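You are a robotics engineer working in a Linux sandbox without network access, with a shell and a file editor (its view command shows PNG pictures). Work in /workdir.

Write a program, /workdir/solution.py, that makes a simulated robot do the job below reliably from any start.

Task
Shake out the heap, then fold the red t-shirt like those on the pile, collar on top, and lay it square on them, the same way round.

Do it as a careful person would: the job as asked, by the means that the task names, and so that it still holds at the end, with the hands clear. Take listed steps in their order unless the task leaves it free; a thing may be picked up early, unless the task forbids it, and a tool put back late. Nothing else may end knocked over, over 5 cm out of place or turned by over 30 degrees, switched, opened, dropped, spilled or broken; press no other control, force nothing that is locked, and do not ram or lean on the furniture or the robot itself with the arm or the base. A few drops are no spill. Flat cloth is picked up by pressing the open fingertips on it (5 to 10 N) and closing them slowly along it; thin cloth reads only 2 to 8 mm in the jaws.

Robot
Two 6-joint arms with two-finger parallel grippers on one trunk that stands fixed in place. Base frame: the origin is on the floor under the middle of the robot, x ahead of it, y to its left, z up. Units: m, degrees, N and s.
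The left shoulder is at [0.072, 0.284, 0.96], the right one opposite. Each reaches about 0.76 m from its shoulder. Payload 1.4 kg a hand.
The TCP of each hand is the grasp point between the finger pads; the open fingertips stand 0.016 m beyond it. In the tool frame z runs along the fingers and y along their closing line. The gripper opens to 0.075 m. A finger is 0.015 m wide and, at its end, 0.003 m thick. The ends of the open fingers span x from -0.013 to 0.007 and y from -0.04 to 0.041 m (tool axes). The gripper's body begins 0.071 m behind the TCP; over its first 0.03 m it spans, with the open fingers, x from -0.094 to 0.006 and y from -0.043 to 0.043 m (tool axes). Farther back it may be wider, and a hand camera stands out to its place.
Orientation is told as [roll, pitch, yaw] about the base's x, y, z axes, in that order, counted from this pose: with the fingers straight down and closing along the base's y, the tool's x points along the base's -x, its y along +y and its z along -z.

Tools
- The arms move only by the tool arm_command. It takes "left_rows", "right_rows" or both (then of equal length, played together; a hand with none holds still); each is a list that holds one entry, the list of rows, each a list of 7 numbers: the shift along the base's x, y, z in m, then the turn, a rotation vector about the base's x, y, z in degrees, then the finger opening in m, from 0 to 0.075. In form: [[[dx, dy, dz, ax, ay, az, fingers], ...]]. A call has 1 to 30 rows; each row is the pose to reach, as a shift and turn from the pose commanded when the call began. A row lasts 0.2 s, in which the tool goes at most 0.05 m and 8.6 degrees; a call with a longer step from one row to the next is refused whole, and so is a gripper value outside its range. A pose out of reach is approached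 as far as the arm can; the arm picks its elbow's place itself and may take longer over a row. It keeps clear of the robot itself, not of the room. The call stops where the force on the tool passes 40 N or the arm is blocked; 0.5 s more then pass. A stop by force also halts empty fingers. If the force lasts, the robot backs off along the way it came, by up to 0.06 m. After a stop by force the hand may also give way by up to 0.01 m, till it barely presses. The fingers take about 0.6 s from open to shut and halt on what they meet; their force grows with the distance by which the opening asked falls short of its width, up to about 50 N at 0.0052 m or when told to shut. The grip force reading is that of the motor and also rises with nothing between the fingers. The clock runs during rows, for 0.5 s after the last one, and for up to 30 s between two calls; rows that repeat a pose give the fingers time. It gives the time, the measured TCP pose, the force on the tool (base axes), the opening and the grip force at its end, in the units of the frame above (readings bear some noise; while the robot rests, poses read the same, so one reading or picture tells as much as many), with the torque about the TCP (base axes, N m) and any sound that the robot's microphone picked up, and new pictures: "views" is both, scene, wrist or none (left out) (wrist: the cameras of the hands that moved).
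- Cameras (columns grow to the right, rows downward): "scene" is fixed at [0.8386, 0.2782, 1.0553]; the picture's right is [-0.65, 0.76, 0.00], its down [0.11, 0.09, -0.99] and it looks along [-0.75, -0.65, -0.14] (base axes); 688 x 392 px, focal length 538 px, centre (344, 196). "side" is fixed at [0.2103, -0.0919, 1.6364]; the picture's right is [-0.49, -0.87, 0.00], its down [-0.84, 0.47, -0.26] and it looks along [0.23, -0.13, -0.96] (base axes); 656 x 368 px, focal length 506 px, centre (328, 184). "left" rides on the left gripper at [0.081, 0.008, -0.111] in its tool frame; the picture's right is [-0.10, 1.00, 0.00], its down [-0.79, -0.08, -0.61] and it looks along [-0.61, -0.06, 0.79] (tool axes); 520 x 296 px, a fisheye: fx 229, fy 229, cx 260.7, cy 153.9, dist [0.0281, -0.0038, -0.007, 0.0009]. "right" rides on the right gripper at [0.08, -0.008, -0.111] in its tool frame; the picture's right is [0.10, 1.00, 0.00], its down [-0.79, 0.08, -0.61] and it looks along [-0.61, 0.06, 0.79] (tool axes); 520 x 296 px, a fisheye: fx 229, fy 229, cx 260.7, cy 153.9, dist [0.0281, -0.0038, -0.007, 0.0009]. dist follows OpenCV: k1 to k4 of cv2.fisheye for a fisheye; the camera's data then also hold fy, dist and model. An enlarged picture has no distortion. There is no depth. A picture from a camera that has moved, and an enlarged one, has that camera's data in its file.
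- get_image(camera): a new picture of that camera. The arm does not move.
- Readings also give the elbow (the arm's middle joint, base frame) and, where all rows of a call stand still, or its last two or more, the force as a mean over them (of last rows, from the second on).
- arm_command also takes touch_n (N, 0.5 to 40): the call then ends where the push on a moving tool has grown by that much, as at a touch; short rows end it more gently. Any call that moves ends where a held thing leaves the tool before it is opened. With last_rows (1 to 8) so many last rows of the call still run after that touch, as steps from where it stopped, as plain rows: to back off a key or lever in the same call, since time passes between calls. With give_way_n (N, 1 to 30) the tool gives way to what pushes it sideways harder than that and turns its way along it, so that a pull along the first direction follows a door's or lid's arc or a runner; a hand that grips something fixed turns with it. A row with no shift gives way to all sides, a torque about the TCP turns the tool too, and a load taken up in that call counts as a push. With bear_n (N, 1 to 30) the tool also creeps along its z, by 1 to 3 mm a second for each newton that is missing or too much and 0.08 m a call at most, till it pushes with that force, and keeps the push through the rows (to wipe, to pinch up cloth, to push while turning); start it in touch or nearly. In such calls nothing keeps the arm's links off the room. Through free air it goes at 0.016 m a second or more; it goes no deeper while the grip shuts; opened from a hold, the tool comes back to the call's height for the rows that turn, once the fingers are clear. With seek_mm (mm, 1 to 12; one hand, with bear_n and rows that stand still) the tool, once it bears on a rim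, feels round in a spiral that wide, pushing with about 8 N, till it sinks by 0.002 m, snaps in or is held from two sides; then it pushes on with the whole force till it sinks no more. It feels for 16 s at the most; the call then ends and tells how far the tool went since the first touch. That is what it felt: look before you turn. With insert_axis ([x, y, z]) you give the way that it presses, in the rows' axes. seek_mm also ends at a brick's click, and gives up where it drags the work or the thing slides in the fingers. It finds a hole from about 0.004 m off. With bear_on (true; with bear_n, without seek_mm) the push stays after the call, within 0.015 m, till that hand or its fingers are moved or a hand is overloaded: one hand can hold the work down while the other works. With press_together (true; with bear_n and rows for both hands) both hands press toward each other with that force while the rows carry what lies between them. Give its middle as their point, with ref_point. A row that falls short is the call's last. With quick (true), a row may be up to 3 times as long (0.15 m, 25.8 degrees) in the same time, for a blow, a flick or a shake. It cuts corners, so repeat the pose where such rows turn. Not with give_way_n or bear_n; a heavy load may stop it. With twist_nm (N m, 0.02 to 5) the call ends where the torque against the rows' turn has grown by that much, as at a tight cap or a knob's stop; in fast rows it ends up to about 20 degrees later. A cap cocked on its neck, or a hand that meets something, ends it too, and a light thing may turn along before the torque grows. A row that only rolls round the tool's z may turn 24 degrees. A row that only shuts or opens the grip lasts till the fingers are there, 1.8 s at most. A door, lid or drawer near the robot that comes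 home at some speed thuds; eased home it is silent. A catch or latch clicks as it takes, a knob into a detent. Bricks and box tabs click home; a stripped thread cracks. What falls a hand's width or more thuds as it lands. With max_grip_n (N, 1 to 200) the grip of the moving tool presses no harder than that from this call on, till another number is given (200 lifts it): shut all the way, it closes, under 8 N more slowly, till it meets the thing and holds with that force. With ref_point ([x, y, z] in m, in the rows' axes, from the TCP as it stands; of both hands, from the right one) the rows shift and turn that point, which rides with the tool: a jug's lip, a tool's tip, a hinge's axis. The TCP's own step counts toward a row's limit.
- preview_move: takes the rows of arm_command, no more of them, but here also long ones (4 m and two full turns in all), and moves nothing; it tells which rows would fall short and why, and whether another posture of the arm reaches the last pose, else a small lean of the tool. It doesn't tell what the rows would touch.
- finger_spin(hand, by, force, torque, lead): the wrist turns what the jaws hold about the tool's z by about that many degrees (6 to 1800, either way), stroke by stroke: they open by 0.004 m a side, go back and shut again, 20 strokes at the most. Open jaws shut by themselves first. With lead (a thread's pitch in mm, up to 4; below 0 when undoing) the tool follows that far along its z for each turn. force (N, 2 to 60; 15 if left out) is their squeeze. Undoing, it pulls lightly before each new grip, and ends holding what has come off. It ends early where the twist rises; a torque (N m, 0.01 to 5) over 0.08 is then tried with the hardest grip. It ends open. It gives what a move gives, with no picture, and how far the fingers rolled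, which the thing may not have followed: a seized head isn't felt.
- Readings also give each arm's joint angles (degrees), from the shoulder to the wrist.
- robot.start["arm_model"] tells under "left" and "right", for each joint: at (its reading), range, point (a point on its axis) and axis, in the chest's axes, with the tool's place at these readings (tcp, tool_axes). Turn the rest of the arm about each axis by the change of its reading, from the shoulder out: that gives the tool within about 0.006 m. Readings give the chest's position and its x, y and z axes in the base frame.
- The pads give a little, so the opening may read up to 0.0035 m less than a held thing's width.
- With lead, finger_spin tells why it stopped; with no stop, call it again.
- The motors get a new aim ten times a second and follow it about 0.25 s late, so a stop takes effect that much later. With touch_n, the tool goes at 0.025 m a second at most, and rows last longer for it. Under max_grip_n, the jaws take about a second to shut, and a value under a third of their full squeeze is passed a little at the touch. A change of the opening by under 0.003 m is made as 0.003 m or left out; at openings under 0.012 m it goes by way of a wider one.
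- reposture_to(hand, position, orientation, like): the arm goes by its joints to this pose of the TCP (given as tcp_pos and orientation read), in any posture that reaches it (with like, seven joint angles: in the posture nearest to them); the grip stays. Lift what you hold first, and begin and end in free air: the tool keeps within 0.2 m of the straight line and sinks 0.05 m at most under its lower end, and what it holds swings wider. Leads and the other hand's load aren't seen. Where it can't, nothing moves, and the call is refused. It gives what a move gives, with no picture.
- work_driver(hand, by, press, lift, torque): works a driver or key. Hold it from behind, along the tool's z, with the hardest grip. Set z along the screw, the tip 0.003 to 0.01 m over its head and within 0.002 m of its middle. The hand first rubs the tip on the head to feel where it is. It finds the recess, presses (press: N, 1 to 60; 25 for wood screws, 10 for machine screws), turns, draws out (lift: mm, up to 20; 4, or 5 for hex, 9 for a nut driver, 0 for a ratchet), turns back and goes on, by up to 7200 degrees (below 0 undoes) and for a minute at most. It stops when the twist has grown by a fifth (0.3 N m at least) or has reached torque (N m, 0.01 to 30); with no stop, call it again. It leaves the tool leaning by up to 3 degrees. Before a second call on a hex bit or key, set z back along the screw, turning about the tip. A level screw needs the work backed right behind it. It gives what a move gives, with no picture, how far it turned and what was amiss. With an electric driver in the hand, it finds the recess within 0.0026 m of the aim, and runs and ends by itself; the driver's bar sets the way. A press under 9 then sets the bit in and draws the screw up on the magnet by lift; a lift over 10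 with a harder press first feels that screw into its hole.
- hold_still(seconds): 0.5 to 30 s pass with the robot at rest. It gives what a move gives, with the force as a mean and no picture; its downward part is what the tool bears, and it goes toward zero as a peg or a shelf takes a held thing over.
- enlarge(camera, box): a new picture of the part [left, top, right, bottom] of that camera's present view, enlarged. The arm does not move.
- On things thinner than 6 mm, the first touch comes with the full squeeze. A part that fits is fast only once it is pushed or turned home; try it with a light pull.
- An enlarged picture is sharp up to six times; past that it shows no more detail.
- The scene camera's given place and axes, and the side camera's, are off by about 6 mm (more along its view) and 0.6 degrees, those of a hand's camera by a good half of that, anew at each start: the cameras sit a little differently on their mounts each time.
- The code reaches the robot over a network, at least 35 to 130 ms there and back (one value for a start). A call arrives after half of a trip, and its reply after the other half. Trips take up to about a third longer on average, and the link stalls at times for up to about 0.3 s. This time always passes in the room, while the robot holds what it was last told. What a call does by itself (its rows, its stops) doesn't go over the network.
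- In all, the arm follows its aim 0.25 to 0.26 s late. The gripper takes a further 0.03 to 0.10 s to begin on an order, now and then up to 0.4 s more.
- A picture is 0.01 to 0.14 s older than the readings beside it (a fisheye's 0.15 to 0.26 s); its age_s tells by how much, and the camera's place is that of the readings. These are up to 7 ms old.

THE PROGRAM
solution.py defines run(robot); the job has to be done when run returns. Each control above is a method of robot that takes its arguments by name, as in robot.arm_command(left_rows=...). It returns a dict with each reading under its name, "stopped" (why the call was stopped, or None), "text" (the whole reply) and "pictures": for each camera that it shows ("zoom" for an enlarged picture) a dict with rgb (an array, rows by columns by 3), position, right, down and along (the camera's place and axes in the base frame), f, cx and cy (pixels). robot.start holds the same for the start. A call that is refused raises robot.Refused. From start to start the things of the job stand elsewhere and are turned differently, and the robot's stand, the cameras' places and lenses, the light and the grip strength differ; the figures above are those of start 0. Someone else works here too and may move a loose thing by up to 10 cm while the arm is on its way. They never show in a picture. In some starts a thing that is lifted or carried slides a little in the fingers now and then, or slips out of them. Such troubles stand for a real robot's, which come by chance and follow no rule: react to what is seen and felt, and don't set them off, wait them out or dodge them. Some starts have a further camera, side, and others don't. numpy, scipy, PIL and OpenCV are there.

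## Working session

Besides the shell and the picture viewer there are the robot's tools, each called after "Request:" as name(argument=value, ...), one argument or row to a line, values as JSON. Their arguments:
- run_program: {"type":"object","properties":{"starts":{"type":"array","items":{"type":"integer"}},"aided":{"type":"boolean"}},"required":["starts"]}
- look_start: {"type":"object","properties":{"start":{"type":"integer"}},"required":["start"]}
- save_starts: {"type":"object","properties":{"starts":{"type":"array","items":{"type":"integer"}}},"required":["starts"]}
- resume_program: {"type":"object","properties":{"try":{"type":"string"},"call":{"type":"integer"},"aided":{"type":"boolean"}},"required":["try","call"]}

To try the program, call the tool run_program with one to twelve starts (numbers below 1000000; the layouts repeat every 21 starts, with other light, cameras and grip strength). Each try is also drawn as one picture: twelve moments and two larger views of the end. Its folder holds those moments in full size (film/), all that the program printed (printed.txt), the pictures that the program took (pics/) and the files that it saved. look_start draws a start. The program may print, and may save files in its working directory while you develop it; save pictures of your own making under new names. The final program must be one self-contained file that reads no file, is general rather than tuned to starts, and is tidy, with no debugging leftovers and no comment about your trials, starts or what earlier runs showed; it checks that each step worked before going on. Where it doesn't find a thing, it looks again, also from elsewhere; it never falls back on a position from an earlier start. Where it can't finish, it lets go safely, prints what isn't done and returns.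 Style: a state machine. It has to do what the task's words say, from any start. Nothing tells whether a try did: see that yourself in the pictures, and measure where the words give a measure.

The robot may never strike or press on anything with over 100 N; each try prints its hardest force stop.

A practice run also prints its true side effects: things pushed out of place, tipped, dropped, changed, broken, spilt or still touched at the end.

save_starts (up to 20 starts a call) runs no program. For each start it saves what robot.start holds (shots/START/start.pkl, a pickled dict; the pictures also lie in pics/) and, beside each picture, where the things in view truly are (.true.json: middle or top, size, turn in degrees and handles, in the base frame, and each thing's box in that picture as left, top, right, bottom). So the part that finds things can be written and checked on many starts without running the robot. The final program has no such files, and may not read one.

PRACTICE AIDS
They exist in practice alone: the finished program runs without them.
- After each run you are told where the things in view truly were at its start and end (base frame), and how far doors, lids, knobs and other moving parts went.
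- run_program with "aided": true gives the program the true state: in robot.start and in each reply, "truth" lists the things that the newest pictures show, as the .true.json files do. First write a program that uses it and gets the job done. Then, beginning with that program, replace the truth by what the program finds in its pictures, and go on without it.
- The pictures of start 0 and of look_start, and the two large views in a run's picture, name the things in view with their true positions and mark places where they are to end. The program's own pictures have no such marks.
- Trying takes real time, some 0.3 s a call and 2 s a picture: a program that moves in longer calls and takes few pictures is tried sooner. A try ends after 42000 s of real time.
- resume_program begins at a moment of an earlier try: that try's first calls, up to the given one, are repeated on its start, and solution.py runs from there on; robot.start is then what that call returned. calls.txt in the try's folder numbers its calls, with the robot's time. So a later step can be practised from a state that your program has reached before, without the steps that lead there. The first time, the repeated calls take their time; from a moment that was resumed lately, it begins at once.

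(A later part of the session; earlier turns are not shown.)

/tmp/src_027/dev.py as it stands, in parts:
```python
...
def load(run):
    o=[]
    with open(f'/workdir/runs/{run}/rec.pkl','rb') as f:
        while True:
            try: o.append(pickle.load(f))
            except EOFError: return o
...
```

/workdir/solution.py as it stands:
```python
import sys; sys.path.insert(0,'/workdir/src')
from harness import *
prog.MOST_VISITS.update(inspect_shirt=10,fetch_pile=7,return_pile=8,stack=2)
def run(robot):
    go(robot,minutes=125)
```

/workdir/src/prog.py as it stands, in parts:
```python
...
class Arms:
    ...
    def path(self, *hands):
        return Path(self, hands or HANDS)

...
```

View /workdir/view/a.jpg

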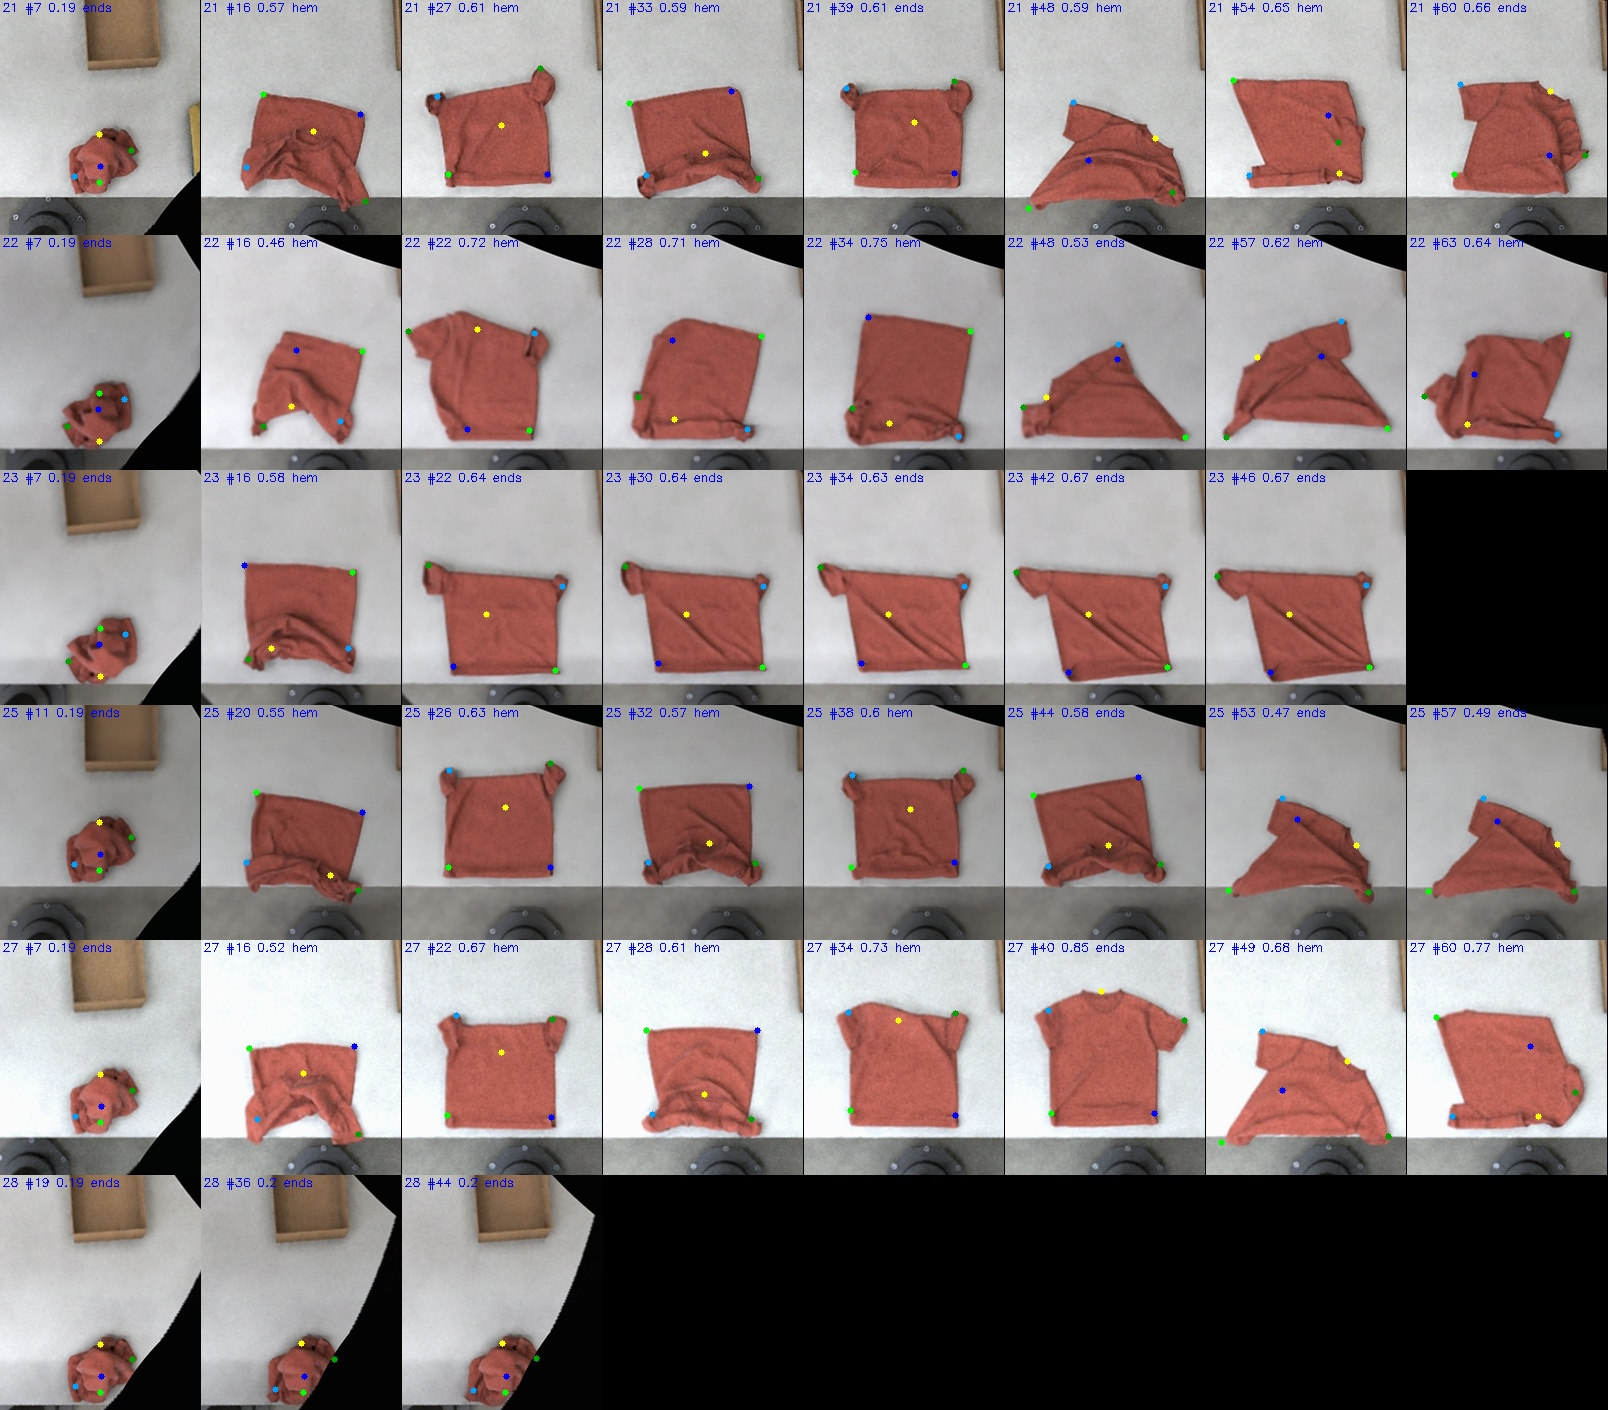

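```bash
cd /workdir; ls runs | grep 008 | tr '\n' ' '; ls runs/008_start13 runs/008_start13/pics | head -50; cat show.py; ls exp; sed -n 1,80p exp/e1.py 2>/dev/null | cut -c1-220
```

```text
008_start0 008_start1 008_start12 008_start13 008_start14 008_start2 008_start3 008_start5 008_start6 008_start7 008_start8 008_start9 runs/008_start13:
calls.txt
film
film.png
log.txt
pics
printed.txt
rec.pkl
solution.py

runs/008_start13/pics:
000_left.json
000_left.png
000_right.json
000_right.png
000_scene.json
000_scene.png
000_side.json
000_side.png
001_left.json
001_left.png
001_right.json
001_right.png
002_left.json
002_left.png
002_right.json
002_right.png
004_zoom.json
004_zoom.png
005_left.json
005_left.png
009_left.json
009_left.png
012_left.json
012_left.png
013_left.json
013_left.png
013_right.json
013_right.png
015_left.json
015_left.png
015_right.json
015_right.png
016_left.json
016_left.png
016_right.json
016_right.png
019_left.json
019_left.png
019_right.json
"""show.py cols width run:call:cam ...   (call may be negative or * for all; cam may be *) -> view/a.jpg"""
import sys; sys.path.insert(0,'/workdir/src')
from base import *
cols,W=int(sys.argv[1]),int(sys.argv[2]); ims=[]; cache={}
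for spec in sys.argv[3:]:
    run,call,cam=spec.split(':'); L=cache.setdefault(run,None) or load(run); cache[run]=L
    S=[(n,k,c) for n,_,_,r in L for k,c in r.get('pictures',{}).items() if cam=='*' or k in cam.split(',')]
    if call!='*':
        S=[s for x in call.split(',') for s in([S[int(x)]] if int(x)<0 else [s for s in S if s[0]==int(x)])]
    for n,k,c in S:
        im=c['rgb'][...,::-1].copy(); s=W/im.shape[1]
        im=cv2.resize(im,None,fx=s,fy=s,interpolation=cv2.INTER_AREA if s<1 else cv2.INTER_CUBIC)[:,:W]
        cv2.putText(im,f'{run} {n} {k}',(4,14),0,.45,(255,255,0),1); ims.append(im)
rows=[]
for i in range(0,len(ims),cols):
    r=ims[i:i+cols]; H=max(x.shape[0] for x in r); M=np.zeros((H,W*cols,3),np.uint8)
    for j,x in enumerate(r): M[:x.shape[0],j*W:j*W+x.shape[1]]=x
    rows.append(M)
cv2.imwrite('/workdir/view/a.jpg',np.vstack(rows))
e2.py
e3.py
e4.py
e5.py
e_common_016.py
```

```bash
cd /workdir; cut -c1-200 runs/008_start13/solution.py | tail -60; cut -c1-170 runs/008_start13/log.txt | tail -28; python3 - <<'E'
import sys; sys.path.insert(0,'src')
from dev import *
L=load('008_start13')
print([(n,list(r.get('pictures',{}))) for n,_,_,r in L if r.get('pictures')])
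E
```

```text
import sys,pickle; sys.path.insert(0,'/workdir/src')
from base import *
VR=fk('right',[61,5,45,82,106,-112]); VL=fk('left',[-17,2,44,81,60,112])
def run(robot):
    robot=Rec(robot); b=Bot(robot); n=start_no(); k=[0,1,2,3,5,6,7,8,9,12,13,14].index(n)
    T={}
    def note(r):
        for t in r.get('truth',[]): T[t['name']]=t
    note(robot.start)
    both(b,fk('left',[10,0,55,82,90,0]),fk('right',[-22,14,43,74,99,-110]),hold=1,views='wrist'); note(b.r)
    both(b,VL,fk('right',[21,-7,56,83,104,-100]),hold=1,views='wrist'); note(b.r)
    robot.enlarge(camera='right',box=[190,0,330,140])
    s=T['red t-shirt']; tr=T['cardboard flat']; edge=round(s['centre'][0]*20)/20-.1; left=round((s['centre'][1]+.02)*20)/20+.65
    c=np.array(tr['centre']); nrm=rz(tr['yaw']+90)@[1,0,0]; p=c-nrm*.1; p[2]=.78; psi=tr['yaw']+90
    if np.hypot(*(p-BASE['left'])[:2])>0:
        nrm=rz(tr['yaw']+180)@[1,0,0]; p=c+nrm*.13-(rz(tr["yaw"]+90)@[.075,0,0]); p[2]=.78; psi=tr['yaw']+180
    R=pinch_pose('left',p,psi); q=np.array([min(edge+.52,.69),left-.01,.783]); R2=pinch_pose('left',q,90)
    b.go('left',p+[0,0,.07],R,g=.05,joint=True,views='wrist'); b.go('left',p); b.go('left',g=0,max_grip_n=15)
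    b.go('left',q,R2,step=.03,views='wrist'); b.go('left',g=.04,max_grip_n=200); b.go('left',q+[-.04,0,.08],views='wrist')
    # pinch both sleeves
    cs=np.array(s['centre']); A=sorted([np.array(x) for x in s['own_corners'][2:]],key=lambda x:-x[1]); G={}
    for h,a in zip(HANDS,A):
        d=(cs-a)[:2]; d/=np.linalg.norm(d); p=np.array([*(a[:2]+.012*d),.756])
        G[h]=easy(h,p,0,m=6) if h=='right' else out(h,p,45)
    op=[.04,.06][k%2]; b.g={h:op for h in HANDS}
    both(b,*[(G[h][0]+[0,0,.1]-.05*G[h][1][:,2],G[h][1]) for h in HANDS],views='wrist')
    meth=k//2%3
    both(b,*[(G[h][0]+[0,0,[.003,-.008,-.014][meth]],G[h][1]) for h in HANDS],joint=False,step=.03,views='wrist')
    b.play({h:[(*b.cmd[h],op*(1-i/8)) for i in range(1,9)] for h in HANDS},views='wrist',**({'bear_n':5} if meth==0 else {}))
    both(b,easy('left',[.42,-.03,1.1],50),easy('right',[.42,-.31,1.1],50),joint=False)
    both(b,out('left',[.45,.2,1.28],85),out('right',[.45,-.2,1.28],85),joint=False,views='both'); shirt(b.r)
    both(b,out('left',[.45,.3,1.28],85),out('right',[.45,-.3,1.28],85),joint=False,step=.01,touch_n=5,views='both'); shirt(b.r)
    w=(pose(b.r,'left')[0][1]-pose(b.r,'right')[0][1])/2-.005; log('w',w); y0=-.06
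    def at(x,z,t,**kw): return both(b,easy('left',[x,y0+w,z],t),easy('right',[x,y0-w,z],t),joint=False,**kw)
    if k<6:
        at(.68,1.2,88,hold=3,views='both'); shirt(b.r)
        at(.68,1.14,85); at(max(edge+.04,.27),.775,30,step=.035)
    else:
        at(.24,1.2,70,hold=3,views='both'); shirt(b.r)
        at(.24,1.0,45); at(.45,.82,40); at(.70,.785,50,step=.035)
    b.play({h:[(*b.cmd[h],.05)] for h in HANDS})
    both(b,*[(b.cmd[h][0]+[0,0,.04]-.06*b.cmd[h][1][:,2],b.cmd[h][1]) for h in HANDS],joint=False)
    b.g={h:.075 for h in HANDS}
    both(b,fk('left',[-10,0,55,82,90,0]),VR,hold=1,views='both'); shirt(b.r)
    robot.enlarge(camera='right',box=[130,0,390,200]); robot.get_image(camera='side')
t28.6 r cmd [ 0.381 -0.346  0.742] err [ 8.  1. 15.] [-0.4 -1.2  0.5] F [-1.3, -0.8, 9.2] w 0.04 0.0 real 42 
t41.4 l cmd [ 0.314 -0.2    0.742] err [  5. -14.  22.] [-3.5 -1.5 -0.1] F [-1.6, 1.3, 4.3] w 0.0064 9.9 real 715 
t41.4 r cmd [ 0.381 -0.346  0.742] err [ 7.  2. 15.] [ 0.2 -1.2  0.2] F [0.5, 0.1, 8.5] w 0.0024 50.6 real 715 
t44.2 l cmd [ 0.42 -0.03  1.1 ] err [ -2.  -2. -14.] [ 0.8  0.9 -0.1] F [0.4, -0.6, -1.2] w 0.0064 8.3 real 112 
t44.2 r cmd [ 0.42 -0.31  1.1 ] err [ 1.  1. -8.] [ 0.   0.9 -0. ] F [-0.3, -1.0, -1.8] w 0.0024 50.8 real 112 
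t46.3 l cmd [0.45 0.2  1.28] err [  2.  -8. -10.] [ 0.6  1.8 -1.1] F [-0.8, -1.6, -3.8] w 0.0064 8.6 real 72 
t46.3 r cmd [ 0.45 -0.2   1.28] err [-1.  1. -5.] [0.3 0.9 0.4] F [-2.2, 0.2, -1.0] w 0.0024 51.6 real 72 
   truth [[0.454, 0.169, 1.012], [0.435, -0.104, 1.003], [0.468, -0.195, 1.272], [0.453, 0.188, 1.255]] [0.487, 0.022, 1.167] 0.16 1.302
t47.6 l cmd [0.45 0.3  1.28] err [  -1. -106.   -7.] [  0.2   1.6 -16.2] F [0.6, -0.3, 1.0] w 0.0064 7.7 real 39 stopped in row 2 (left hand): the force on the tool chang
t47.6 r cmd [ 0.45 -0.3   1.28] err [ -2. 102.  -5.] [ 0.6  0.9 15.7] F [-1.1, 0.0, -0.5] w 0.0024 50.9 real 39 stopped in row 2 (left hand): the force on the tool change
   truth [[0.45, 0.171, 1.014], [0.436, -0.099, 1.003], [0.467, -0.192, 1.272], [0.45, 0.19, 1.258]] [0.482, 0.026, 1.167] 0.17 1.302
w 0.19105
t50.0 l cmd [0.24  0.131 1.2  ] err [2. 4. 3.] [ 0.1 -0.9  0.8] F [1.3, 0.4, 1.2] w 0.0064 7.3 real 58 
t50.0 r cmd [ 0.24  -0.251  1.2  ] err [ 1. -3.  0.] [ 0.3 -0.5 -1.1] F [0.6, -0.2, 0.7] w 0.0024 50.8 real 58 
   truth [[0.25, 0.117, 0.917], [0.272, -0.177, 0.899], [0.257, -0.249, 1.194], [0.238, 0.131, 1.185]] [0.259, -0.04, 1.076] 0.17 1.222
t51.7 l cmd [0.24  0.131 1.   ] err [2. 3. 2.] [ 0.3 -0.7  1. ] F [-0.6, -3.2, 2.1] w 0.0064 7.7 real 37 
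t51.7 r cmd [ 0.24  -0.251  1.   ] err [-1. -4. -0.] [-0.6  0.  -0.6] F [-0.2, -2.2, -0.8] w 0.0024 51.3 real 37 
t53.7 l cmd [0.45  0.131 0.82 ] err [-4.  2. -1.] [ 0.7  0.  -0.4] F [-1.9, -1.0, 0.7] w 0.0064 7.8 real 49 
t53.7 r cmd [ 0.45  -0.251  0.82 ] err [-3. -1. -1.] [-0.5  0.2  0.6] F [-4.8, 0.9, 1.3] w 0.0024 50.9 real 49 
t55.9 l cmd [0.7   0.131 0.785] err [ 3. -5. 14.] [ 0.  -1.6 -0.3] F [-8.8, 2.2, 4.5] w 0.006 7.7 real 44 
t55.9 r cmd [ 0.7   -0.251  0.785] err [1. 1. 4.] [-0.7 -0.7  0.2] F [-9.0, 0.2, 1.9] w 0.0024 50.4 real 44 
t57.1 l cmd [0.7   0.131 0.785] err [ 4. -6. 16.] [-0.4 -1.9 -0.2] F [-2.3, -0.7, 1.9] w 0.0496 0.0 real 22 
t57.1 r cmd [ 0.7   -0.251  0.785] err [ 2. -2.  5.] [-0.8 -0.7 -0.1] F [-4.7, 0.1, 0.9] w 0.05 0.1 real 22 
t58.4 l cmd [0.656 0.143 0.864] err [ 5. -1.  4.] [ 0.3 -1.2  0.6] F [3.1, -1.2, -0.8] w 0.0496 0.1 real 19 
t58.4 r cmd [ 0.654 -0.255  0.864] err [ 5. -1. -2.] [-0.8 -0.6 -0.2] F [3.9, 0.3, -1.3] w 0.05 0.0 real 19 
t63.0 l cmd [0.373 0.355 1.208] err [ 6.  4. -2.] [ 1.2 -0.1  0.9] F [0.9, -0.9, -2.0] w 0.0744 0.1 real 11 
t63.0 r cmd [ 0.313 -0.019  1.29 ] err [ 3. -1. -1.] [0.7 0.3 0.1] F [-0.5, -1.1, -2.4] w 0.0752 0.0 real 11 
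   truth [[0.444, 0.137, 0.747], [0.424, -0.182, 0.749], [0.723, -0.261, 0.744], [0.702, 0.131, 0.765]] [0.631, -0.035, 0.742] 0.7 0.791
[(0, ['scene', 'right', 'left', 'side']), (1, ['right', 'left']), (2, ['right', 'left']), (3, ['zoom']), (4, ['left']), (7, ['left']), (9, ['left']), (10, ['right', 'left']), (11, ['right', 'left']), (12, ['right', 'left']), (14, ['scene', 'right', 'left']), (15, ['scene', 'right', 'left']), (16, ['scene', 'right', 'left']), (22, ['scene', 'right', 'left']), (23, ['zoom']), (24, ['side'])]
```

```bash
cd /workdir; python3 show.py 4 400 $(for s in 0 1 2 3 5 6 7 8 9 12 13 14; do echo 008_start$s:-1:zoom; done) $(for s in 0 1 2 3 5 6 7 8 9 12 13 14; do echo 008_start$s:16:scene; done)
```

```text
(no output)
```

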